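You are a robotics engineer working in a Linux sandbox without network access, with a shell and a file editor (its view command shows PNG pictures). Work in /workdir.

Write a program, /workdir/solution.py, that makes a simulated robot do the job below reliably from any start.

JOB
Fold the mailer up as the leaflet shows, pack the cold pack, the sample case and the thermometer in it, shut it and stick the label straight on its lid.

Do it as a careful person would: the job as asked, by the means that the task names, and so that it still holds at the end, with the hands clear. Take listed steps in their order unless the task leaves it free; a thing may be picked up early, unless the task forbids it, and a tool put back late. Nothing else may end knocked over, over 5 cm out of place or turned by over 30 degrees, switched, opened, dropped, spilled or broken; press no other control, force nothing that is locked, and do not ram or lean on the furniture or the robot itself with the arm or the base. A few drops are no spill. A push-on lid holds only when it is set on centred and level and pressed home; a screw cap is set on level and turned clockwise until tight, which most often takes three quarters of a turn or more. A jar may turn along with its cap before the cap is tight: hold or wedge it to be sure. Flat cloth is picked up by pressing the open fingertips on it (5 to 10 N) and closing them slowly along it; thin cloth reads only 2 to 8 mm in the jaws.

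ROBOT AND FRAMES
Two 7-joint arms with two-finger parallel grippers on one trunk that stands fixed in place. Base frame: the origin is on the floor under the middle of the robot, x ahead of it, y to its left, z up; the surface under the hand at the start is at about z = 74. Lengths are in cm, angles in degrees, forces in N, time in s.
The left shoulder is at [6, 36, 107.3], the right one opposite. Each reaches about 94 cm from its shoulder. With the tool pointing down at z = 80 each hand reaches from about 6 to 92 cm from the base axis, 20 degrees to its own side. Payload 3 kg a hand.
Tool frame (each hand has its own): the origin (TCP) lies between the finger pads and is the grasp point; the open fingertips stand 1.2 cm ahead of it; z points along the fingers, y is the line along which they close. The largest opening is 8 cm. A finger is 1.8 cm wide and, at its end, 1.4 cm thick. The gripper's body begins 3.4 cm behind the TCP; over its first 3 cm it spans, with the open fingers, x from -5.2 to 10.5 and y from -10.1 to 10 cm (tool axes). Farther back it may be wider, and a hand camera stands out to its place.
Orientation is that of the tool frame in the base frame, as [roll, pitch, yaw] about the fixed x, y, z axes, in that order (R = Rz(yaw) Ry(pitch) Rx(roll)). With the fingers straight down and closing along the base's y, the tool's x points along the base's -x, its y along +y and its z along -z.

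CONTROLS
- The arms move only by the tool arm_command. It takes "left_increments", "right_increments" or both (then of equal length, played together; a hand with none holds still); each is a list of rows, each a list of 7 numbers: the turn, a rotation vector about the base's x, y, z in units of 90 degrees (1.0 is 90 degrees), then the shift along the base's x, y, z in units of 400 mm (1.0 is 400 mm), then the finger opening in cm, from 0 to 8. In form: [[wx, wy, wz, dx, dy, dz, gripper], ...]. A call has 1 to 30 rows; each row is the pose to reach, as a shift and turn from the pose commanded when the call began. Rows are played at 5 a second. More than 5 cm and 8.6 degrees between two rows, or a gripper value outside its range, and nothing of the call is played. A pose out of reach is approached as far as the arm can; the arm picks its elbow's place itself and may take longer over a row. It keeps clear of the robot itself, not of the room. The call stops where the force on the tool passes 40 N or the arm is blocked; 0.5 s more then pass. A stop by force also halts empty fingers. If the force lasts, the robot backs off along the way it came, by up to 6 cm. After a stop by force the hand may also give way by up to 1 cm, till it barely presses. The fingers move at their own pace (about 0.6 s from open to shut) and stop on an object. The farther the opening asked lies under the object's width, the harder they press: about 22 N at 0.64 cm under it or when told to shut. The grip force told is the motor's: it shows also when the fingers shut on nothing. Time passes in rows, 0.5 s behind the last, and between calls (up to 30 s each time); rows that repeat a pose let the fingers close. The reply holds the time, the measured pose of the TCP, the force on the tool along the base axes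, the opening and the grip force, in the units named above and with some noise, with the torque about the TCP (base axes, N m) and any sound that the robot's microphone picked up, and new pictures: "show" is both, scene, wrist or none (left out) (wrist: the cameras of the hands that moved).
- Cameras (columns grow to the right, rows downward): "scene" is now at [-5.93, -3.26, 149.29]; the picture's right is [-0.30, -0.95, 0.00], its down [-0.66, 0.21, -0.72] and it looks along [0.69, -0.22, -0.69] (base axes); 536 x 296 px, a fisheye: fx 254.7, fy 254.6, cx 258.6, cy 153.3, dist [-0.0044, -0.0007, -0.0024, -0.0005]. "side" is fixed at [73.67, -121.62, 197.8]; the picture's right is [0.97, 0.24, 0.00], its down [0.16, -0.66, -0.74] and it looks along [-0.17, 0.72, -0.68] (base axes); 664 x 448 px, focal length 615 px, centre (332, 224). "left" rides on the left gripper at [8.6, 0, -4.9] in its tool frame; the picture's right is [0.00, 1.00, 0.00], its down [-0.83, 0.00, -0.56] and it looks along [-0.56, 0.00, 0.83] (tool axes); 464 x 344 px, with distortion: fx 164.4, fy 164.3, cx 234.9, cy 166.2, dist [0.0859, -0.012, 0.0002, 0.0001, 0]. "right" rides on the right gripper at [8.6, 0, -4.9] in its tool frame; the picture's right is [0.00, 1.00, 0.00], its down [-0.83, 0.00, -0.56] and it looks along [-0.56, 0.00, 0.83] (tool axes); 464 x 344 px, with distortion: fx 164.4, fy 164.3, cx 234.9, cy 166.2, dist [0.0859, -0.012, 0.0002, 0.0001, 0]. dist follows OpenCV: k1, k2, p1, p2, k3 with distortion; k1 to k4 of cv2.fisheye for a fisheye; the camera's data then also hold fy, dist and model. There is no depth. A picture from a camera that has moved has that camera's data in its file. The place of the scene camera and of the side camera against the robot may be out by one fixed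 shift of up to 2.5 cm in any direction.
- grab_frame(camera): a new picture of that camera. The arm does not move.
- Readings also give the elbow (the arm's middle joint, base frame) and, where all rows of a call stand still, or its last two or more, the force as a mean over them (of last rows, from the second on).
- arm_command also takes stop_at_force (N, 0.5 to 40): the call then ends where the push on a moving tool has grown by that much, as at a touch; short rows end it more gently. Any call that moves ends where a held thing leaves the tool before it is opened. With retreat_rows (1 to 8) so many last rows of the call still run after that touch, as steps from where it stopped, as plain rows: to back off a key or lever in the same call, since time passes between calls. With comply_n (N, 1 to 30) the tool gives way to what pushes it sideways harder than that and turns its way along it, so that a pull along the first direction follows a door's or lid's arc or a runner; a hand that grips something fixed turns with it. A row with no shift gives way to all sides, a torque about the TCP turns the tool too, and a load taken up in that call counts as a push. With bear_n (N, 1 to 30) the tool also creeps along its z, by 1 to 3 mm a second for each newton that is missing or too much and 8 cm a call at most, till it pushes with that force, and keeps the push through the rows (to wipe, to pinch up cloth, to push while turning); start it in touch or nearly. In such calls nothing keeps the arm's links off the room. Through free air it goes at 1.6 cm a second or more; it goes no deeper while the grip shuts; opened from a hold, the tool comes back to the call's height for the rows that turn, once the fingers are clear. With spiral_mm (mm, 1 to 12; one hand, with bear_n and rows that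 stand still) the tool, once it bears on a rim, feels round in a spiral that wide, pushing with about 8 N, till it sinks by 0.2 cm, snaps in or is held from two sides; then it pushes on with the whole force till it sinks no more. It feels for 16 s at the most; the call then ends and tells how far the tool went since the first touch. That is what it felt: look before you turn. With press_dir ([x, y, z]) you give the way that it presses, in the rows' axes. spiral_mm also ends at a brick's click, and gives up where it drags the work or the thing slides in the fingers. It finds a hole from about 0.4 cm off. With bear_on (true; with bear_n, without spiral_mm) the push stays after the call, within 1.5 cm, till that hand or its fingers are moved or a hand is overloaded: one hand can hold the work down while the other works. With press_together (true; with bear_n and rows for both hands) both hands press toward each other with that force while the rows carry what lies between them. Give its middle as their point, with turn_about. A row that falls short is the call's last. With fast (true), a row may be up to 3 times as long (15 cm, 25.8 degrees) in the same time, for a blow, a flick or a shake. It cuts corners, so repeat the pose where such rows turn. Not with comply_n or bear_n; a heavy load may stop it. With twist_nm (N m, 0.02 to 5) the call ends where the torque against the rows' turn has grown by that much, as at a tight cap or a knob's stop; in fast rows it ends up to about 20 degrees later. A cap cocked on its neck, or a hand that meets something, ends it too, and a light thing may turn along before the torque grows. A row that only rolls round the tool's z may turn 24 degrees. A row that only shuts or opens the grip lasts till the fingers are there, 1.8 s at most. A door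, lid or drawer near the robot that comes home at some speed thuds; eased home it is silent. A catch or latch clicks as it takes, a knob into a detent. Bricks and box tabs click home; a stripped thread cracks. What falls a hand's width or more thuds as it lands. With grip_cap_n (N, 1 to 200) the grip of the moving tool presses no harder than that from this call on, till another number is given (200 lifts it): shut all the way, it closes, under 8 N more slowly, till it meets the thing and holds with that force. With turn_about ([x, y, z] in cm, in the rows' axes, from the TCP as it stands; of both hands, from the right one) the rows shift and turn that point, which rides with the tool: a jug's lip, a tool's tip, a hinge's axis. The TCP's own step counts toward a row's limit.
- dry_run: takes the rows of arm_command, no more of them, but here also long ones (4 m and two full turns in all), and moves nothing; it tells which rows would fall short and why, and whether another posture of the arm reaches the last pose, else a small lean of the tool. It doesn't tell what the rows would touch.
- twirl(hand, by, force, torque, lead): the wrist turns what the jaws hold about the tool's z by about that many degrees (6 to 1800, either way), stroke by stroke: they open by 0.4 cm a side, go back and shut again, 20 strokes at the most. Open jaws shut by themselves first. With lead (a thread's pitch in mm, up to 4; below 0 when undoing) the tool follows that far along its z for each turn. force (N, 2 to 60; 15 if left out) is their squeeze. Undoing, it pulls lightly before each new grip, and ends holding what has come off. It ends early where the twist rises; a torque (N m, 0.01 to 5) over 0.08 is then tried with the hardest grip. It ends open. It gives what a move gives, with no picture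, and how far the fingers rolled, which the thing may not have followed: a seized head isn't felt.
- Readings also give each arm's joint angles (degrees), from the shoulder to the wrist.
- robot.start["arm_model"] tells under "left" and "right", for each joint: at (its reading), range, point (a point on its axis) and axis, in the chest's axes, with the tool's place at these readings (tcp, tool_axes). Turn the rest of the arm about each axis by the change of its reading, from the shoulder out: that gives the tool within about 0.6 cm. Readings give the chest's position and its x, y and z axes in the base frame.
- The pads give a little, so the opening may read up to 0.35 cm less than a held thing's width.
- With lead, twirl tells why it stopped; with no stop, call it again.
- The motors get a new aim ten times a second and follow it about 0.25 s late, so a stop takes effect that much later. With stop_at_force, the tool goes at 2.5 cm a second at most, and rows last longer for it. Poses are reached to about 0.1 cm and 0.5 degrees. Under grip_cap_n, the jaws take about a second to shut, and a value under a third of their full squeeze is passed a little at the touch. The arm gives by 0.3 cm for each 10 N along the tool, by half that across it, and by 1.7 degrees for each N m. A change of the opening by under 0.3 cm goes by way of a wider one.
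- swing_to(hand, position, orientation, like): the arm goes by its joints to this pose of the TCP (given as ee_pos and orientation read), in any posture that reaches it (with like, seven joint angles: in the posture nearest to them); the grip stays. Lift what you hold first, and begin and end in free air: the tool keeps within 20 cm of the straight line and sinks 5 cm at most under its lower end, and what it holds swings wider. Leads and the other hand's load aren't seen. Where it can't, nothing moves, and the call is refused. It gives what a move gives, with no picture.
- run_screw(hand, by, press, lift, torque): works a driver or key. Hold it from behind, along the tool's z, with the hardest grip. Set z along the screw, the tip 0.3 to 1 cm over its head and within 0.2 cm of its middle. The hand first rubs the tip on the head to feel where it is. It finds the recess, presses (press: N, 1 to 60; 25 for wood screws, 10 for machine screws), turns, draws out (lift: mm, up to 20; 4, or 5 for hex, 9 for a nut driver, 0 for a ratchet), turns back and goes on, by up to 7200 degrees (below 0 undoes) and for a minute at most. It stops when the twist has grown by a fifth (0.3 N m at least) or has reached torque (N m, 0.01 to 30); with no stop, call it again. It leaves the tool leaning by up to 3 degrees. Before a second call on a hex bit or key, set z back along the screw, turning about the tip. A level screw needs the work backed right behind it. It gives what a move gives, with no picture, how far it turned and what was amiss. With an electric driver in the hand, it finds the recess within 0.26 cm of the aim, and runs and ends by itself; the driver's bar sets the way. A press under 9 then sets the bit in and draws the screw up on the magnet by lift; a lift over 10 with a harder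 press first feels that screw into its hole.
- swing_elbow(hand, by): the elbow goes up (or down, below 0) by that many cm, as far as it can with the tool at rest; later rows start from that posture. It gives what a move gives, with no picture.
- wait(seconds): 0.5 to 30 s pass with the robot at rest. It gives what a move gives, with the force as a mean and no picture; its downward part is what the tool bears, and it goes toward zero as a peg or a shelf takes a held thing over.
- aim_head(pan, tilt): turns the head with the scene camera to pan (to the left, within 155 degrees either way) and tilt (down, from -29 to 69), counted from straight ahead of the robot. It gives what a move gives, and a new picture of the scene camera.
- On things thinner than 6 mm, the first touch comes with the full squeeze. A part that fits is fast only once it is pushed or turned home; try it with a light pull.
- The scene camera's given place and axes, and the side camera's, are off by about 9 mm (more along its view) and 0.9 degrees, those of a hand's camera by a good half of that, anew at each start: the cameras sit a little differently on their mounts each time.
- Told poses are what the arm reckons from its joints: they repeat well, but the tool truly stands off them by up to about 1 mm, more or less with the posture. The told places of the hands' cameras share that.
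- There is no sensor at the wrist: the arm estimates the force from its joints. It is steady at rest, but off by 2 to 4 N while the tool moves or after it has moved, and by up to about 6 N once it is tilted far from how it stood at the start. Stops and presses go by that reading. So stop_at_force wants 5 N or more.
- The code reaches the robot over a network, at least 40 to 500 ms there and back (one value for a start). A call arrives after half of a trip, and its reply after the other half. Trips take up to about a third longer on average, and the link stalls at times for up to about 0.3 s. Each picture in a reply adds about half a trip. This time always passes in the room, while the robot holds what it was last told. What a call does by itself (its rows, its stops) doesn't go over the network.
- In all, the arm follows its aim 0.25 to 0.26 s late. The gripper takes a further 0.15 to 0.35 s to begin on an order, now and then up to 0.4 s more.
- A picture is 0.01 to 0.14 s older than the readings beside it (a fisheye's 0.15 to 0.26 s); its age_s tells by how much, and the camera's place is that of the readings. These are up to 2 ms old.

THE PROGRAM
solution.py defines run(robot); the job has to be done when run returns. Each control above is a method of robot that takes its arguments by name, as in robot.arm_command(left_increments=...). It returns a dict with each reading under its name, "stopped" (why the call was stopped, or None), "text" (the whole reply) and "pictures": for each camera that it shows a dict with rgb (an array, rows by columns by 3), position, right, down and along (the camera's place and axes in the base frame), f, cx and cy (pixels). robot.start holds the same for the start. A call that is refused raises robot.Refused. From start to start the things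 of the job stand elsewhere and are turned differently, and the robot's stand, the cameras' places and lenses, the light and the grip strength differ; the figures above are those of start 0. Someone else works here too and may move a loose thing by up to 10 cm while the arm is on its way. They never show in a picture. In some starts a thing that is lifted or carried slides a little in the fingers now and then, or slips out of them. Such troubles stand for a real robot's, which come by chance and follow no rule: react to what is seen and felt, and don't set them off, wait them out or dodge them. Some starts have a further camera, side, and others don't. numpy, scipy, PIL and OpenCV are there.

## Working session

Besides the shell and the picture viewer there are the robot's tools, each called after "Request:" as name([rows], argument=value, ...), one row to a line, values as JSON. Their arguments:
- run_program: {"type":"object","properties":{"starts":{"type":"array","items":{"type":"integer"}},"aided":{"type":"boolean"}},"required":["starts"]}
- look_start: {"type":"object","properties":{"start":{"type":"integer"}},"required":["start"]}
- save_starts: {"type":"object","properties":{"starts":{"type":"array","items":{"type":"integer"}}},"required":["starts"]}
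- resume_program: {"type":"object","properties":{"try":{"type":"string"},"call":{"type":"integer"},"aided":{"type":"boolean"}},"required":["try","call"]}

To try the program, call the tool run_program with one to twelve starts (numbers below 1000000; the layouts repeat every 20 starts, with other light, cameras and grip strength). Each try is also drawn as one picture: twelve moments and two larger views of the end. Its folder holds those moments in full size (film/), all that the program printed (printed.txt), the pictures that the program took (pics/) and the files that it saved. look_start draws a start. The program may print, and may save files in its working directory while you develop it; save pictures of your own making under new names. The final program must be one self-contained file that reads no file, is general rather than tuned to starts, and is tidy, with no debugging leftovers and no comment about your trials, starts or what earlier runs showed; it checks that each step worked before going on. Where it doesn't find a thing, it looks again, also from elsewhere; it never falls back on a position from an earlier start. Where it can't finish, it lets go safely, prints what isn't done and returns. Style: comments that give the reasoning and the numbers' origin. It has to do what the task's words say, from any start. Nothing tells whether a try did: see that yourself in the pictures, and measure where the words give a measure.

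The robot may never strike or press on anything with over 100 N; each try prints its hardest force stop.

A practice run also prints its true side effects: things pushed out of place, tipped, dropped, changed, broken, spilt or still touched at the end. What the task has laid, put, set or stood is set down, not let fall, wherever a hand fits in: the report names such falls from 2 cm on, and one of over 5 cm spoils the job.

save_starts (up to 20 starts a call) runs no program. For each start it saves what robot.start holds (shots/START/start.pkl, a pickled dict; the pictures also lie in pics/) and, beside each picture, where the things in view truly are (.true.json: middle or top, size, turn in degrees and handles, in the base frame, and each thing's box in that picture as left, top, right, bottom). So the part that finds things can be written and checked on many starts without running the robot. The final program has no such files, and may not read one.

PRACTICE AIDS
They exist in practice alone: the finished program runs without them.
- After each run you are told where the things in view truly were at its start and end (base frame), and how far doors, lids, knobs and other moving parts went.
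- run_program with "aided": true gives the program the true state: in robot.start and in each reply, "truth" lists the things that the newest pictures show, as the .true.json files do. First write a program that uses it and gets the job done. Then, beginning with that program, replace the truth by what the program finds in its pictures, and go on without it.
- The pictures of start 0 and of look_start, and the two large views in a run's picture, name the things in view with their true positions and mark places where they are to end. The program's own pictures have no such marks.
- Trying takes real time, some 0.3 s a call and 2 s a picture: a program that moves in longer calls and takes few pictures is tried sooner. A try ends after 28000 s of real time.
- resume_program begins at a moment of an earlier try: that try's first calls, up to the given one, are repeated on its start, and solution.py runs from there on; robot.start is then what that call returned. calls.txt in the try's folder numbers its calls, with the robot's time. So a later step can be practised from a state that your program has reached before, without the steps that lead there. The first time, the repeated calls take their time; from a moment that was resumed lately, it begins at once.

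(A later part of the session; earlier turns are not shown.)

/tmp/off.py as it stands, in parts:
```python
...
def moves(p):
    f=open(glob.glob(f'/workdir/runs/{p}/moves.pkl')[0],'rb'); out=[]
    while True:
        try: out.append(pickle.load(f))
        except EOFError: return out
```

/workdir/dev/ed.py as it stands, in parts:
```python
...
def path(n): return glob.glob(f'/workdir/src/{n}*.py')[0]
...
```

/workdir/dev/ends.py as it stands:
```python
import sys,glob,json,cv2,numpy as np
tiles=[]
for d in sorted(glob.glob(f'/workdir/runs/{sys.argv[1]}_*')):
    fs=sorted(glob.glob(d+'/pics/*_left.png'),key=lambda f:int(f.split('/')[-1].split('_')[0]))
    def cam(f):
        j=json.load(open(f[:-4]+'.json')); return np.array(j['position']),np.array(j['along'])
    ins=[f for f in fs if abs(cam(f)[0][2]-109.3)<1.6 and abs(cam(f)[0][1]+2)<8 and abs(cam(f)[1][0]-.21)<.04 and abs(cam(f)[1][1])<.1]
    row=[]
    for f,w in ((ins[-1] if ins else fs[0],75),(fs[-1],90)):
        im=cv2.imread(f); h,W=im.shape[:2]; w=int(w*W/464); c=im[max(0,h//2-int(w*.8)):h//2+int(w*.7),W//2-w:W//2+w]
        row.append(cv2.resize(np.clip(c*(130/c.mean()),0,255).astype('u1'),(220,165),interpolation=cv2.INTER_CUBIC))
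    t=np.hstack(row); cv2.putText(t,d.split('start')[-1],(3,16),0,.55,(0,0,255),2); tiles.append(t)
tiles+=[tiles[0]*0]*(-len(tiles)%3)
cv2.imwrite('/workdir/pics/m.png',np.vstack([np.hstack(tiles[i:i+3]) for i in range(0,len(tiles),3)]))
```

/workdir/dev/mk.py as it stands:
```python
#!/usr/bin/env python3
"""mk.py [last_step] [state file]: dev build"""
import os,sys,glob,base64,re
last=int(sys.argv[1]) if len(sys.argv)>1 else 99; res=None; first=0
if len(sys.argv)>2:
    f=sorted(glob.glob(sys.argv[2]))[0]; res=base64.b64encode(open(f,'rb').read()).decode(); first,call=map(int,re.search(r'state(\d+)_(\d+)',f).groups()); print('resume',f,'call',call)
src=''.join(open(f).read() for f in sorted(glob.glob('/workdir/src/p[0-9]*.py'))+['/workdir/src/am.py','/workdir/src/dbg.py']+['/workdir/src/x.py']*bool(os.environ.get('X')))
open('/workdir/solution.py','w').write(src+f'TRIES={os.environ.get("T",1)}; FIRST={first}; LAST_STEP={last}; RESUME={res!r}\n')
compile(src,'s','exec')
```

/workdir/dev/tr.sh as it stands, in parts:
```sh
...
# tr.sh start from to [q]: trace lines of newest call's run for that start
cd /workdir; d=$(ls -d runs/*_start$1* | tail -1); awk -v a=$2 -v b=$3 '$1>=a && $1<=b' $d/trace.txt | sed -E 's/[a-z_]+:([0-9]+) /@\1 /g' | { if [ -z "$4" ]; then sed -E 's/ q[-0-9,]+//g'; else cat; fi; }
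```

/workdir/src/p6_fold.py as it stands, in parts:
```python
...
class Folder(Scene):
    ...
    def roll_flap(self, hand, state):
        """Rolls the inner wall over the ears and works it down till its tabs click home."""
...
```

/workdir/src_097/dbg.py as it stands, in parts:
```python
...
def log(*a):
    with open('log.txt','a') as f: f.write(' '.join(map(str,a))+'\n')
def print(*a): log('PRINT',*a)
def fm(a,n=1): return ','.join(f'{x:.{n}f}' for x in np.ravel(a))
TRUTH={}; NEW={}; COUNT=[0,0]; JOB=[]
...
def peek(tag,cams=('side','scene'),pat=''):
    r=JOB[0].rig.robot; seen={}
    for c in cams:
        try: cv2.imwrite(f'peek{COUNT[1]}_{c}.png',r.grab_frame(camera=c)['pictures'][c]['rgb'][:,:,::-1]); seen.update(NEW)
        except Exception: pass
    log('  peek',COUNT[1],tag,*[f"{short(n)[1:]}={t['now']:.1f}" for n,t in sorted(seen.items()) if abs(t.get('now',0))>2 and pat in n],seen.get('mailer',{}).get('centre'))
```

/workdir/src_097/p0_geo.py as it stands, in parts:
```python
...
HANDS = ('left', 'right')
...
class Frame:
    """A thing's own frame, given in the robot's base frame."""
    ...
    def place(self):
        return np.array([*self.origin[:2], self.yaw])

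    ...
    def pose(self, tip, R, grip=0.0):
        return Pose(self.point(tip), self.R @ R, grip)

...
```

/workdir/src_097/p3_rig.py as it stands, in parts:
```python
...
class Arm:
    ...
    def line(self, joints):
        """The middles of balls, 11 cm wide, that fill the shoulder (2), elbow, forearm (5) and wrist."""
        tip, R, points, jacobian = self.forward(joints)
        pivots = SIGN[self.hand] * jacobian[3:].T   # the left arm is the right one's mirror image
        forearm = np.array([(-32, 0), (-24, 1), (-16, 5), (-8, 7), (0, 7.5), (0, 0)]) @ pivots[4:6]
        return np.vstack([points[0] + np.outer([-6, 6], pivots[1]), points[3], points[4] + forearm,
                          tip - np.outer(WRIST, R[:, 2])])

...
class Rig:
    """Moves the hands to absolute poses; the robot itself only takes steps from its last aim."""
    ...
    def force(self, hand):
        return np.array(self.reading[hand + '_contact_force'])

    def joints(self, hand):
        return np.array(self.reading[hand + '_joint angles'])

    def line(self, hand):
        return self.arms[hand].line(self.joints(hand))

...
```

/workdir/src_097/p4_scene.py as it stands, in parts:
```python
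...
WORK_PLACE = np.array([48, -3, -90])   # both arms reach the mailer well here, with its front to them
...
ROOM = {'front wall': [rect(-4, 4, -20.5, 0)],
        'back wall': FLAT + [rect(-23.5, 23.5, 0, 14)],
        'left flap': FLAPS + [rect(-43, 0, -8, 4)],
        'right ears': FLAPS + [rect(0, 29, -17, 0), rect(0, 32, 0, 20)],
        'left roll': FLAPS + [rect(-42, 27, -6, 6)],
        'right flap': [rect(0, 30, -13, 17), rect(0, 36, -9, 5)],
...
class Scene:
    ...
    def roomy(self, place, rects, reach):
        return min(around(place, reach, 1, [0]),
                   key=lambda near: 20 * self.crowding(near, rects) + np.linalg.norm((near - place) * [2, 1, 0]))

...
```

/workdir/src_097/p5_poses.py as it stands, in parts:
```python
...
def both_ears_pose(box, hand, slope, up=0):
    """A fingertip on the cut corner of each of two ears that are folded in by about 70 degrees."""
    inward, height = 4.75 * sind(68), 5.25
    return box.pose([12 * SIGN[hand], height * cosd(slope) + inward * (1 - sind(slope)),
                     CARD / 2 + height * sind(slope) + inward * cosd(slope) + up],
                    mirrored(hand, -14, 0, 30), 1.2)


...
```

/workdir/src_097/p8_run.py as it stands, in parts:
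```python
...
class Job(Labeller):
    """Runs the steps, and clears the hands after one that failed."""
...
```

```bash
cd /workdir; python3 dev/ends.py 097; ls runs/097_start145 runs/097_start145/film; ls runs/097_start145/pics | tail -60 | grep png | tr '\n' ' '; grep -n "stop" runs/097_start145/calls.txt | cut -c1-200 | tail -12; sed -n 1,3p runs/097_start145/calls.txt | cut -c1-300
```

```text
runs/097_start145:
calls.txt
film
film.png
pics
printed.txt
solution.py

runs/097_start145/film:
00_0s.png
01_38s.png
02_89s.png
03_131s.png
04_185s.png
05_263s.png
06_412s.png
07_580s.png
08_719s.png
09_844s.png
10_1048s.png
11_1192s.png
337_right.png 352_right.png 359_right.png 371_left.png 391_left.png 394_right.png 396_right.png 409_right.png 424_right.png 431_right.png 443_left.png 463_left.png 466_right.png 468_right.png 483_right.png 497_right.png 505_right.png 517_left.png 529_right.png 532_right.png 546_right.png 562_right.png 571_right.png 583_left.png 594_right.png 596_right.png 611_right.png 625_right.png 632_right.png 644_left.png 1 1.3 s arm_command
2 2.6 s swing_to
3 4.0 s arm_command
```

View /workdir/pics/m.png

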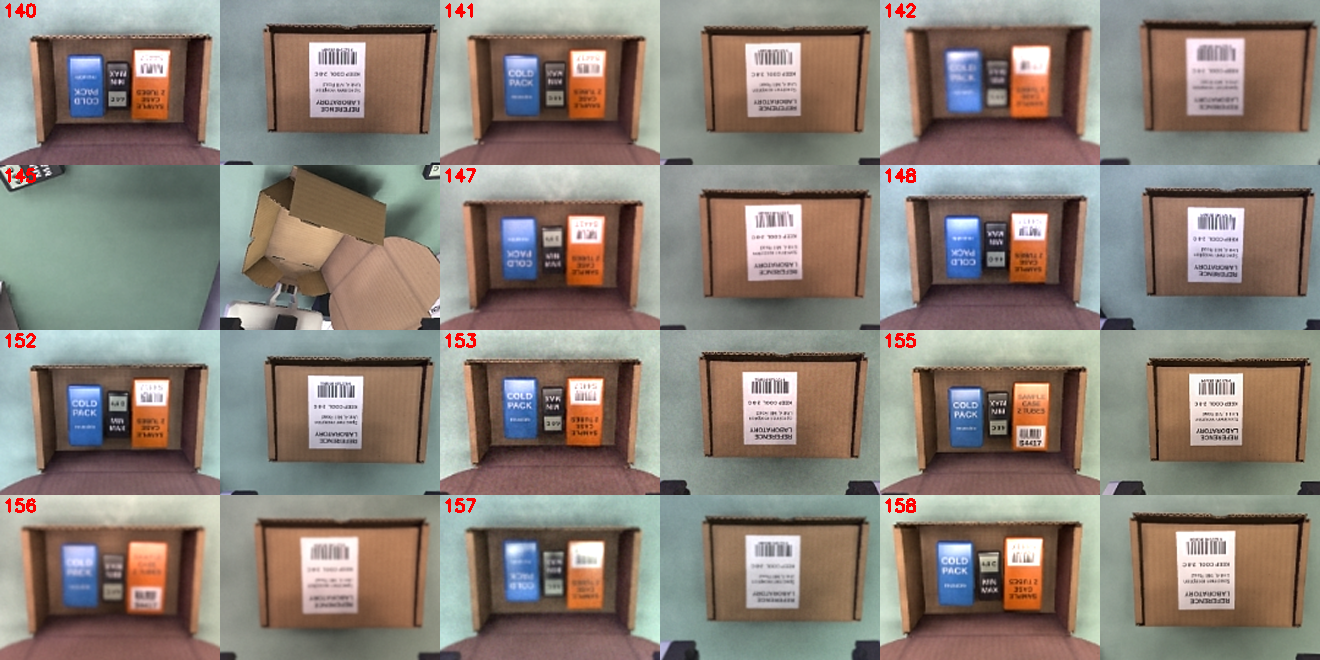

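```bash
cd /workdir && ls runs/097_start145/pics | grep png | tr '\n' ' '; echo; awk '$1>=225 && $1<=345 {printf "%s:%s:%s ",$1,$2,substr($4,1,5)}' runs/097_start145/calls.txt; sed -n 60,125p src/p5_poses.py
```

```text
000_left.png 000_right.png 000_scene.png 000_side.png 007_right.png 009_right.png 012_right.png 015_right.png 020_left.png 023_left.png 025_left.png 028_left.png 033_left.png 036_right.png 045_left.png 064_left.png 078_left.png 096_left.png 114_left.png 118_left.png 202_left.png 207_left.png 209_left.png 232_left.png 262_left.png 278_left.png 280_left.png 286_left.png 308_left.png 309_left.png 320_left.png 337_right.png 352_right.png 359_right.png 371_left.png 391_left.png 394_right.png 396_right.png 409_right.png 424_right.png 431_right.png 443_left.png 463_left.png 466_right.png 468_right.png 483_right.png 497_right.png 505_right.png 517_left.png 529_right.png 532_right.png 546_right.png 562_right.png 571_right.png 583_left.png 594_right.png 596_right.png 611_right.png 625_right.png 632_right.png 644_left.png 
225:420.6:arm_c 226:422.4:arm_c 227:424.3:arm_c 228:426.3:arm_c 229:428.3:arm_c 230:430.5:arm_c 231:433.3:arm_c 232:434.5:arm_c 233:435.6:arm_c 234:436.6:arm_c 235:438.5:swing 236:441.3:arm_c 237:441.6:grab_ 238:443.7:arm_c 239:444.0:grab_ 240:446.6:swing 241:448.6:arm_c 242:450.6:arm_c 243:452.6:arm_c 244:453.8:arm_c 245:454.4:grab_ 246:455.9:arm_c 247:457.9:arm_c 248:459.8:swing 249:461.5:arm_c 250:465.7:arm_c 251:466.9:swing 252:468.1:swing 253:469.4:swing 254:470.4:swing 255:471.9:arm_c 256:473.1:swing 257:474.2:swing 258:475.2:arm_c 259:478.9:arm_c 260:481.8:arm_c 261:489.4:arm_c 262:492.7:arm_c 263:494.7:arm_c 264:496.7:swing 265:497.0:grab_ 266:498.0:grab_ 267:499.6:arm_c 268:502.3:arm_c 269:503.9:swing 270:505.4:arm_c 271:508.3:arm_c 272:511.0:arm_c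 273:515.9:arm_c 274:518.5:arm_c 275:521.2:arm_c 276:521.6:grab_ 277:523.6:swing 278:525.2:arm_c 279:527.2:arm_c 280:529.2:arm_c 281:530.2:arm_c 282:532.5:arm_c 283:533.7:arm_c 284:534.7:arm_c 285:535.7:arm_c 286:537.1:arm_c 287:538.9:arm_c 288:541.8:swing 289:547.7:arm_c 290:549.6:arm_c 291:552.2:arm_c 292:552.5:grab_ 293:554.1:arm_c 294:555.9:arm_c 295:557.9:swing 296:559.0:arm_c 297:560.8:swing 298:562.3:arm_c 299:566.9:arm_c 300:569.8:arm_c 301:573.4:arm_c 302:579.6:arm_c 303:582.5:arm_c 304:584.6:arm_c 305:586.0:arm_c 306:586.3:grab_ 307:588.2:arm_c 308:589.8:arm_c 309:592.1:swing 310:598.0:arm_c 311:599.8:arm_c 312:602.4:arm_c 313:602.8:grab_ 314:604.3:arm_c 315:607.0:arm_c 316:611.9:arm_c 317:613.8:arm_c 318:615.8:arm_c 319:617.2:arm_c 320:618.2:arm_c 321:619.2:arm_c 322:621.0:swing 323:623.2:arm_c 324:623.5:grab_ 325:627.1:arm_c 326:633.5:arm_c 327:635.1:arm_c 328:638.3:arm_c 329:640.7:arm_c 330:642.9:arm_c 331:646.6:arm_c 332:647.9:arm_c 333:649.3:arm_c 334:650.8:arm_c 335:652.7:swing 336:654.8:arm_c 337:656.0:arm_c 338:657.1:arm_c 339:658.5:arm_c 340:660.1:arm_c 341:663.5:swing 342:666.2:arm_c 343:666.5:grab_ 344:668.5:swing 345:671.1:arm_c 

def scoop_pose(box, hand, outer, inner, out=0, up=0, v=-4.5, overlap=1.7):
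    """The end of a side flap lying on the pad of the lower finger of a leaning, open hand."""
    lean = 35
    u, z = flap_point(outer, inner, 6.3) - overlap * unit(max(inner, 90 - lean)) - 4 * unit(-lean)
    return box.pose([(u + out) * SIGN[hand], v, z + up], mirrored(hand, -90, 0, lean), 8)


def roll_pose(box, hand, outer, inner, lean, along, out=0, up=0):
    """One finger rolls the inner wall over; from half way on the other one backs the outer wall."""
    over = flap_point(outer, inner, along - FINGER)
    grip = 4 if inner < 160 else (CARD / 2 + ([10.3, CARD / 2] - over) @ unit(outer - 90)) / sind(outer + lean)
    if inner < 90 - lean:      # the flap's end lies on the finger's back
        pad = flap_point(outer, inner, 6.2) - (6.2 - along) * unit(90 - lean) + FINGER * unit(-lean)
    elif inner < 180 - lean:   # the tip's outer edge pushes
        pad = flap_point(outer, inner, along) + FINGER * unit(-lean)
    else:                      # its inner edge pushes
        pad = over
    u, z = pad + grip / 2 * unit(-lean)
    return box.pose([(u + out) * SIGN[hand], 0, z + up], mirrored(hand, -90, 0, lean), grip)


# Stages for roll_pose(): two to get to a flap in each state, and some to get it over the ears; then down.
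ROLL = {'raised': [(40, 45, 25, 4.8, 3, 7), (40, 45, 25, 4.8, 2), (45, 65, 30, 4.8), (55, 90, 35, 4.4),
                   (75, 120, 35, 4.4), (88, 145, 35, 4.4)],
        'sprung': [(36, 160, 38, 7, 6, 8), (36, 160, 38, 7, 0.5, 0.6), (45, 160, 38, 6), (70, 180, 35, 4.4)],
        'stuck': [(80, 190, 20, 6, 3, 9), (80, 190, 20, 6, 0.5, 1.5), (85, 200, 20, 5.5)]}
ROLL_DOWN = [(90, 165, 35, 4.4), (90, 180, 35, 4.4), (90, 200, 28, 4.4), (90, 215, 12, 5), (90, 225, 4, 5.5),
             (90, 238, 0, 5.7)]


def lid_edge_pose(box, hand, u, v, grip):
    """A nearly level hand astride the side of the open lid; v counts from the lid's plane."""
    return box.hinged(HALF_DEPTH, -2).pose([u * SIGN[hand], HALF_DEPTH + v, 13.25],
                                           mirrored(hand, 180, 0, 76), grip)


def wing_pose(box, hand, angle, gap=0, out=0):
    """The front finger pushes a wing round; past 90 degrees the other one backs the lid."""
    lever = 4.5 if angle <= 90 else 3.1
    u, v = [9.37, 0] + lever * unit(-angle) + CARD / 2 * unit(90 - angle)
    pad = v + gap + FINGER * (angle <= 90) - np.interp(angle, [0, 15, 90], [0, 1.1, 0])
    grip = 4 if angle <= 90 else 0.5 - pad
    return lid_edge_pose(box, hand, u + out, pad + grip / 2, grip)


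def tuck_point(lid, tuck, along, off=0):
    """(v, z) on the tuck, with the lid open by one angle and the tuck folded by the other."""
    return [6.62, 6.45] + LID * unit(180 - lid) + along * unit(180 - lid + tuck) + off * unit(90 - lid + tuck)


def tuck_pinch_pose(box, lid, tuck, grip=0, along=1.7):
    return box.pose([5, *tuck_point(lid, tuck, along)], rot(X, 90 - lid + tuck) @ axes(0), grip)


def tuck_push_pose(box, lid, tuck, gap=0):
    """The back of the left hand's finger on the tuck: first on its edge, then on its face."""
    slope = lid - tuck
    forward, outward = np.interp(slope, [-80, -20], [14, 0]), np.interp(slope, [-45, -10], [20, 0])
    if slope > 0:
        v, z = tuck_point(lid, tuck, TUCK, CARD / 2) + [0.45, gap]
    else:
        v, z = tuck_point(lid, tuck, 4, CARD / 2 + gap) - FINGER * unit(forward)
    return box.pose([0, v, z + HALF_WIDTH * sind(outward)], rot(X, forward) @ axes(180, 180, outward))
```

View /workdir/runs/097_start145/film.png

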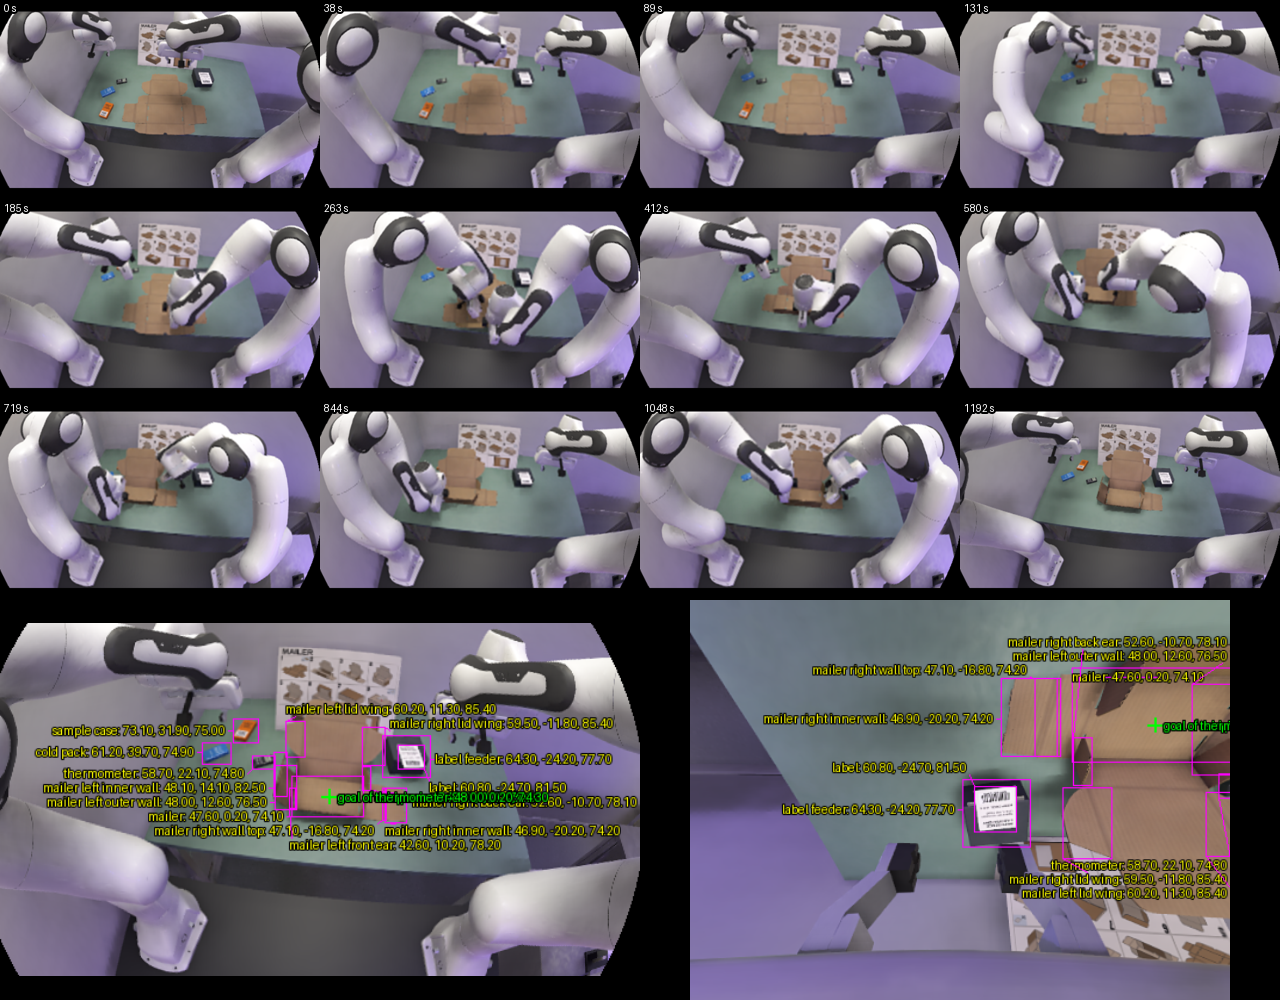

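```bash
cd /workdir && python3 - <<'E'
from PIL import Image,ImageDraw
fs='309_left 320_left 337_right 352_right 359_right 371_left 391_left 394_right 409_right 424_right 431_right 443_left 463_left 497_right 505_right 517_left'.split()
W=Image.new('RGB',(464*4,344*4))
for i,f in enumerate(fs):
    im=Image.open(f'runs/097_start145/pics/{f}.png').convert('RGB'); ImageDraw.Draw(im).text((3,3),f,fill='red'); W.paste(im,(i%4*464,i//4*344))
W.save('pics/m.png')
E
cat runs/097_start145/pics/371_left.json | head -c 900; ls runs/097_start145/pics | grep 371
```

```text
{"position": [40.17, 27.71, 101.66], "right": [0.9062, 0.423, 0.0025], "down": [0.2748, -0.5931, 0.7568], "along": [0.3216, -0.685, -0.6537], "f": 164.4, "cx": 234.9, "cy": 166.2, "fy": 164.3, "dist": [0.0859, -0.012, 0.0002, 0.0001, 0], "model": "radial", "age_s": 0.016}371_left.json
371_left.png
```

View /workdir/pics/m.png

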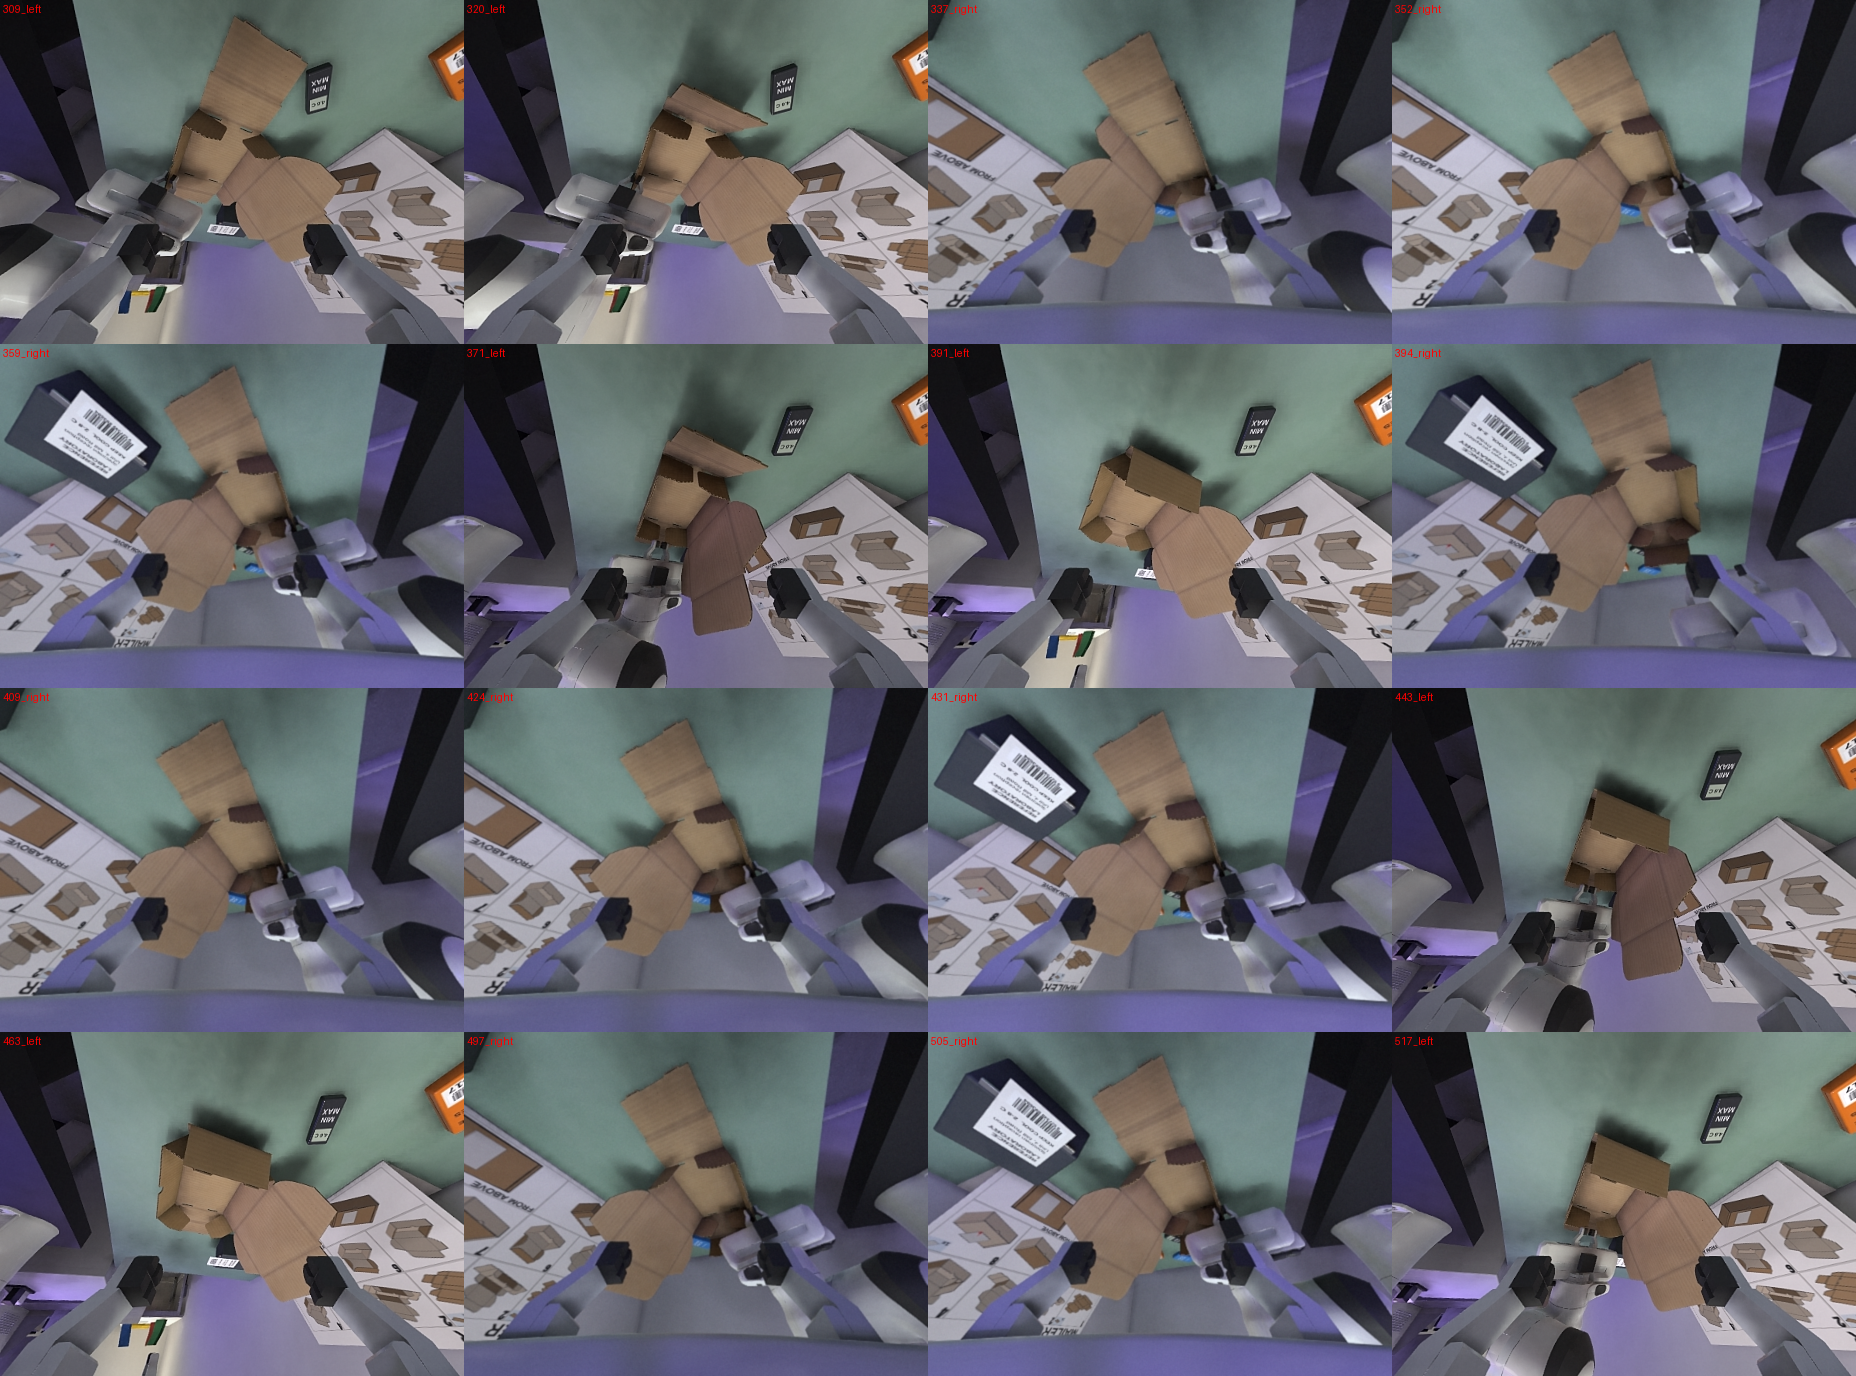

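```bash
cd /workdir && awk '$1>=343 && $1<=440 {printf "%s:%.1f:%s ",$1,$2-p,substr($4,1,3)} {p=$2}' runs/097_start145/calls.txt; echo; echo; grep -n "roll_flap\|seat_tabs" runs/095_start120/trace.txt | head -24 | cut -d: -f2- | sed -E 's/ q[-0-9,]+//g' | cut -c1-170; python3 - <<'E'
import sys; sys.path.insert(0,'/workdir/dev')
from off import *
M=moves('095_start120')
T=[l for l in open('/workdir/runs/095_start120/trace.txt')]
for i,l in enumerate(T):
    if ('roll_flap' in l) and int(l.split()[0])<297: print(l.split()[0],round(M[i][2]['clock']-M[i-1][2]['clock'],1),len(M[i][1].get('left_increments',M[i][1].get('right_increments',[]))),end=' | ')
E
```

```text
343:0.3:gra 344:2.0:swi 345:2.6:arm 346:0.4:gra 347:1.6:arm 348:0.3:gra 349:2.0:arm 350:2.0:arm 351:2.1:arm 352:1.2:arm 353:2.1:arm 354:1.2:swi 355:1.5:arm 356:2.7:swi 357:5.9:arm 358:1.8:arm 359:2.6:arm 360:0.3:gra 361:1.5:arm 362:1.9:arm 363:2.1:swi 364:1.1:arm 365:1.8:swi 366:1.6:arm 367:4.6:arm 368:2.8:arm 369:3.0:arm 370:5.5:arm 371:3.0:arm 372:2.2:arm 373:1.4:arm 374:0.3:gra 375:2.0:arm 376:1.5:arm 377:2.3:swi 378:6.1:arm 379:1.7:arm 380:2.8:arm 381:0.3:gra 382:1.6:arm 383:2.6:arm 384:4.9:arm 385:1.8:arm 386:2.5:arm 387:1.2:arm 388:1.1:arm 389:1.1:arm 390:2.6:swi 391:2.1:arm 392:0.3:gra 393:3.6:arm 394:6.4:arm 395:1.7:arm 396:1.6:arm 397:2.2:arm 398:2.8:arm 399:3.0:arm 400:1.5:arm 401:1.4:arm 402:1.5:arm 403:1.9:swi 404:2.1:arm 405:1.2:arm 406:1.0:arm 407:1.6:arm 408:1.4:arm 409:3.6:swi 410:2.6:arm 411:0.4:gra 412:3.4:swi 413:2.6:arm 414:0.3:gra 415:2.5:arm 416:0.4:gra 417:2.7:swi 418:2.1:arm 419:2.0:arm 420:1.8:arm 421:1.2:arm 422:1.9:arm 423:1.3:arm 424:1.2:swi 425:1.0:arm 426:2.8:swi 427:5.0:arm 428:1.8:arm 429:2.7:arm 430:0.3:gra 431:1.6:arm 432:1.3:arm 433:2.0:swi 434:1.1:arm 435:1.9:swi 436:1.6:arm 437:4.5:arm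 438:2.9:arm 439:3.0:arm 440:5.6:arm 

272 lock_side:1557 roll_flap:1453 l:47.86,24.40,81.32 f-1,0,0 o3.97 r:48.05,-13.67,80.17 f-4,-0,8 o1.16
273 lock_side:1557 roll_flap:1454 l:48.07,9.50,82.76 f1,4,2 o3.94 r:48.10,-13.76,80.10 f-2,-2,7 o1.11
274 lock_side:1557 roll_flap:1456 l:48.05,9.43,82.77 f1,1,1 o3.94 r:47.98,-13.62,80.39 f-2,-1,3 o1.16
275 lock_side:1557 roll_flap:1458 l:48.10,8.06,78.39 f2,-2,2 o3.21 r:48.00,-13.63,80.41 f-3,-1,1 o1.16
276 roll_flap:1459 seat_tabs:1497 l:48.07,8.51,78.38 f0,-1,-1 o2.35 r:48.01,-13.61,80.41 f-2,-2,1 o1.16
277 roll_flap:1459 seat_tabs:1499 l:48.04,8.45,78.47 f-1,0,0 o2.3 r:48.01,-19.65,90.76 f-1,0,2 o1.16
278 roll_flap:1459 seat_tabs:1500 l:48.09,8.72,78.53 f-1,-2,2 o1.43 r:48.01,-19.66,90.77 f-2,1,2 o1.16
279 roll_flap:1459 seat_tabs:1501 l:48.13,9.03,78.55 f0,-2,4 o1.03 r:48.01,-19.66,90.77 f-3,0,2 o1.16
280 roll_flap:1459 seat_tabs:1501 l:48.09,9.33,78.54 f0,1,2 o1.0 r:48.00,-19.66,90.77 f-3,-1,2 o1.16
281 roll_flap:1459 seat_tabs:1501 l:48.09,9.18,78.53 f0,-1,2 o0.97 r:48.00,-19.67,90.77 f-2,-1,2 o1.16
282 roll_flap:1459 seat_tabs:1501 l:48.13,9.17,78.52 f0,0,2 o0.89 r:48.01,-19.64,90.77 f-2,0,2 o1.16
283 roll_flap:1459 seat_tabs:1505 l:48.11,9.17,78.52 f0,0,-1 o1.32 r:48.02,-19.64,90.77 f-2,0,1 o1.16
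284 roll_flap:1459 seat_tabs:1506 l:48.07,9.21,77.69 f1,4,3 o1.35 r:48.01,-19.64,90.77 f-1,0,1 o1.16
285 roll_flap:1459 seat_tabs:1508 l:48.09,9.21,77.65 f2,1,1 o0.89 r:48.01,-19.64,90.77 f-1,0,0 o1.16
286 roll_flap:1459 seat_tabs:1508 l:48.09,9.21,77.65 f2,1,6 o0.89 r:48.01,-19.64,90.77 f-0,0,0 o1.16
287 roll_flap:1459 seat_tabs:1510 l:48.14,9.20,77.65 f-2,1,14 o0.89 r:47.99,-19.64,90.78 f-2,0,1 o1.16
288 roll_flap:1459 seat_tabs:1511 l:48.13,9.14,77.36 f-0,1,7 o0.92 r:48.00,-19.64,90.78 f-2,-1,1 o1.16
289 roll_flap:1459 seat_tabs:1514 l:48.13,9.14,77.34 f-1,3,12 o0.95 r:47.99,-19.64,90.79 f-2,-0,1 o1.16
290 roll_flap:1459 seat_tabs:1514 l:48.13,9.16,77.30 f-2,3,18 o0.95 r:47.98,-19.64,90.79 f-2,0,1 o1.16
291 roll_flap:1459 seat_tabs:1514 l:48.14,9.15,77.27 f-4,4,24 o0.95 r:47.97,-19.64,90.80 f-3,0,1 o1.16
292 lock_side:1557 roll_flap:1461 l:48.14,9.16,77.29 f-1,-0,-2 o3.05 r:48.01,-19.64,90.77 f-3,0,1 o1.16
293 lock_side:1557 roll_flap:1470 l:48.15,9.04,77.20 f-2,2,2 o3.05 r:48.00,-19.63,90.78 f-3,0,0 o1.16
294 lock_side:1557 roll_flap:1471 l:48.06,9.20,87.14 f0,-1,-2 o3.05 r:48.03,-19.65,90.76 f-2,0,1 o1.16
295 roll_flap:1472 watch:1188 l:44.09,18.26,99.14 f-0,-1,-0 o3.05 r:48.02,-19.64,90.77 f-2,0,2 o1.16
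272 3.3 11 | 273 6.3 28 | 274 1.4 4 | 275 4.4 19 | 276 1.4 4 | 277 1.7 3 | 278 1.4 4 | 279 2.1 5 | 280 1.6 5 | 281 1.6 5 | 282 1.6 5 | 283 2.8 7 | 284 1.6 5 | 285 2.3 4 | 286 1.4 4 | 287 1.6 5 | 288 2.0 7 | 289 1.4 4 | 290 1.2 3 | 291 1.2 3 | 292 3.1 7 | 293 1.6 30 | 294 1.2 3 | 295 2.7 0 | 296 2.2 4 | 
```

```bash
cd /workdir && cat > src/x.py <<'E'

def run(robot):
    job=Job(Rig(robot)); rig=job.rig
    rig.mount={h:np.zeros(6) for h in HANDS}
    rig.aim={h:rig.pose(h) for h in HANDS}
    t=TRUTH['mailer']; log(t['centre'],t['yaw'])
    job.box=Frame(*job.roomy(WORK_PLACE,ROOM['left roll'],22)); log(job.box.place())
    rig.aim['right']=both_ears_pose(job.box,'right',90,-0.5); rig.aim['left']=rig.aim['left']._replace(grip=8)
    def tell(tag):
        log(tag,*[f"{h} {fm(rig.pose(h).tip)} f {fm(rig.force(h),0)} q {fm(rig.joints(h),0)}" for h in HANDS],'gap',cdist(rig.line('left'),rig.line('right')).min().round(1),np.unravel_index(cdist(rig.line('left'),rig.line('right')).argmin(),(12,12)))
    tell('start'); log(fm(rig.aim['right'].tip))
    play=rig.play
    def p(rows,**k):
        s=play(rows,**k); tell(str(len(rows))+' '+str(s)[:40])
        if s: peek('stop',('side','scene','left','right'))
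        return s
    rig.play=p
    job.holder=None
    try: job.roll_flap('left','raised')
    except Failed as e: log('FAIL',e)
E
X=1 T=1 dev/mk.py 6 'runs/095_start105/state3_132.pkl'
```

```text
resume runs/095_start105/state3_132.pkl call 132
```

Request:
resume_program(try="097_start145", call=324, aided=true)

```text
start 145: the program ran to its end; ended at 648 s after 14 calls; force stops 3, the hardest at 54 N; side effects: send box right front ear is still touched; send box right back ear is still touched; send box left side is still touched; send box left inner is still touched; picture: runs/098_start145/film.png
truly, at the start (base frame, cm): mailer middle [37.0, -1.4, 74.1], turned -85.0 degrees; cold pack middle [48.1, 35.5, 74.9], turned -144.0 degrees; mailer inside top [37.4, -1.4, 74.3], turned -85.0 degrees; sample case middle [34.5, 32.2, 75.0], turned -101.0 degrees; thermometer middle [57.7, 28.6, 74.8], turned -161.0 degrees; label middle [60.8, -24.7, 81.5], turned -81.0 degrees; mailer back wall middle [46.5, -0.6, 74.1], turned to -0.0 degrees (shut 90.0, open 0.0); mailer right back ear middle [47.4, -13.5, 74.1], turned to 0.0 degrees (shut 90.0, open 0.0); mailer lid middle [55.8, 0.1, 74.1], turned to -0.0 degrees (shut 90.0, open 0.0); mailer right lid wing middle [56.9, -11.4, 74.1], turned to 0.0 degrees (shut 90.0, open 0.0); mailer right outer wall middle [38.0, -14.9, 74.1], turned to 0.0 degrees (shut 90.0, open 0.0); mailer right wall top middle [38.3, -18.3, 74.1], turned to 0.0 degrees (shut 90.0, open 0.0); mailer tuck flap middle [64.8, 0.8, 74.1], turned to -0.0 degrees (shut 90.0, open 0.0); mailer left back ear middle [45.3, 12.2, 74.1], turned to 0.0 degrees (shut 90.0, open 0.0); mailer left lid wing middle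 [55.0, 11.6, 74.1], turned to 0.0 degrees (shut 90.0, open 0.0); mailer right inner wall middle [38.6, -21.8, 74.1], turned to 0.0 degrees (shut 90.0, open 0.0)
truly, at the end (base frame, cm): mailer middle [47.7, -0.1, 74.1], turned -91.0 degrees; cold pack middle [61.2, 39.7, 74.9], turned -144.0 degrees; mailer inside top [48.1, -0.1, 74.3], turned -91.0 degrees; sample case middle [73.1, 31.9, 75.0], turned -101.0 degrees; thermometer middle [58.7, 22.1, 74.8], turned -153.0 degrees; label middle [60.8, -24.7, 81.5], turned -81.0 degrees; mailer left wall top middle [47.9, 10.0, 80.8], turned to 21.0 degrees (shut 90.0, open 0.0); mailer left inner wall middle [47.9, 7.0, 80.0], turned to 89.3 degrees (shut 90.0, open 0.0); mailer left outer wall middle [47.9, 10.2, 77.3], turned to 90.2 degrees (shut 90.0, open 0.0); mailer right back ear middle [52.2, -10.9, 77.9], turned to 77.1 degrees (shut 90.0, open 0.0); mailer left back ear middle [52.6, 9.7, 77.9], turned to 91.9 degrees (shut 90.0, open 0.0); mailer left front ear middle [43.9, 9.8, 77.6], turned to 92.9 degrees (shut 90.0, open 0.0); mailer right front ear middle [43.4, -10.9, 77.5], turned to 73.3 degrees (shut 90.0, open 0.0); mailer right outer wall middle [47.4, -13.6, 74.2], turned to 0.1 degrees (shut 90.0, open 0.0); mailer right wall top middle [47.3, -17.1, 74.2], turned to -0.1 degrees (shut 90.0, open 0.0); mailer right inner wall middle [47.3, -20.5, 74.2], turned to -0.1 degrees (shut 90.0, open 0.0)
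truly, parts that move: mailer back wall turns from 90 (shut) to 0 (open) degrees: -0 at the start, -0 to 136.2 on the way, 84.6 at the end; mailer right back ear turns from 90 (shut) to 0 (open) degrees: 0 at the start, 0 to 135.7 on the way, 77.1 at the end; mailer lid turns from 90 (shut) to 0 (open) degrees: -0 at the start, -0 to 1.5 on the way, 0.1 at the end; mailer right lid wing turns from 90 (shut) to 0 (open) degrees: 0 at the start, 0 to 0.4 on the way, 0.3 at the end; mailer right outer wall turns from 90 (shut) to 0 (open) degrees: 0 at the start, -2.7 to 0.9 on the way, 0.1 at the end; mailer right wall top turns from 90 (shut) to 0 (open) degrees: 0 at the start, -0.2 to 0 on the way, -0.1 at the end; mailer tuck flap turns from 90 (shut) to 0 (open) degrees: -0 at the start, -0 to 0.1 on the way, 0.1 at the end; mailer left back ear turns from 90 (shut) to 0 (open) degrees: 0 at the start, 0 to 169.6 on the way, 91.9 at the end
```

```bash
cd /workdir; cut -c1-260 runs/098_start145/log.txt; ls runs/098_start145 | tr '\n' ' '; python3 - <<'E'
from PIL import Image
import glob
fs=sorted(glob.glob('runs/098_start145/peek*'))[:4]
W=Image.new('RGB',(1600,1100))
for i,f in enumerate(fs):
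    im=Image.open(f).convert('RGB'); k=800/im.size[0]; W.paste(im.resize((800,int(im.size[1]*k)),Image.LANCZOS),(i%2*800,i//2*560))
W.save('pics/m.png')
E
```

```text
[48.0, 0.0, 74.1] -90.0
[ 48.   0. -90.]
start left 44.4,18.7,98.0 f -1,-0,1 q 22,-20,0,156,18,34,-57 right 48.1,-12.0,79.1 f 0,-1,3 q 35,21,-8,138,80,30,-122 gap 35.2 (np.int64(7), np.int64(5))
48.0,-12.0,78.9
11 None left 48.1,24.6,80.1 f -2,-0,2 q 16,14,-4,146,62,29,-46 right 48.1,-12.0,79.1 f -0,-1,3 q 35,21,-8,138,80,30,-122 gap 36.6 (np.int64(7), np.int64(7))
28 None left 48.0,9.5,81.8 f -1,3,3 q 22,18,6,138,79,29,-45 right 48.1,-12.0,79.0 f -1,-1,2 q 35,21,-8,138,80,30,-122 gap 26.0 (np.int64(7), np.int64(7))
4 None left 48.0,9.5,81.8 f -1,2,4 q 22,18,6,139,79,29,-46 right 48.0,-12.0,79.3 f -1,-0,-2 q 35,20,-8,138,79,30,-122 gap 26.0 (np.int64(7), np.int64(7))
   TEXT 136 roll_flap:1468 stopped in row 16 (left hand): the force on the tool passed its limit at 42 N (the readings are from after the stop); the commanded pose is now the measured one
19 stopped in row 16 (left hand): the force left 48.3,8.4,80.0 f -0,-0,3 q 41,21,-6,138,43,19,-6 right 48.1,-12.1,79.4 f -0,-1,-0 q 35,20,-8,138,79,30,-122 gap 19.9 (np.int64(7), np.int64(7))
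  peek 140 stop LBE=88.8 LFE=92.9 LIW=78.7 LOW=88.0 LWT=27.2 RBE=83.5 RFE=78.0 [47.8, -0.7, 74.1]
7 None left 48.3,8.4,80.0 f -1,-1,4 q 42,21,-7,138,43,19,-5 right 48.1,-12.1,79.4 f -1,-1,0 q 35,20,-8,138,79,30,-122 gap 19.9 (np.int64(7), np.int64(7))
   TEXT 142 roll_flap:1474 stopped in row 4 (left hand): the force on the tool passed its limit at 54 N (the readings are from after the stop); the commanded pose is now the measured one
28 stopped in row 4 (left hand): the force  left 48.4,8.2,79.8 f -1,-2,5 q 50,22,-14,137,30,20,8 right 48.1,-12.2,79.4 f 0,-3,2 q 35,20,-8,138,79,30,-122 gap 20.0 (np.int64(7), np.int64(7))
  peek 146 stop LBE=91.9 LFE=92.9 LIW=89.3 LOW=90.2 LWT=21.0 RBE=77.1 RFE=73.3 [47.7, -0.1, 74.1]
FAIL the arm stopped: stopped in row 4 (left hand): the force on the tool passed its limit at 54 N (the readings are from after the stop); the commanded pose is now the measured one
calls.txt film film.png log.txt moves.pkl peek136_side.png peek137_scene.png peek138_left.png peek139_right.png peek142_side.png peek143_scene.png peek144_left.png peek145_right.png pics printed.txt solution.py trace.txt 
```

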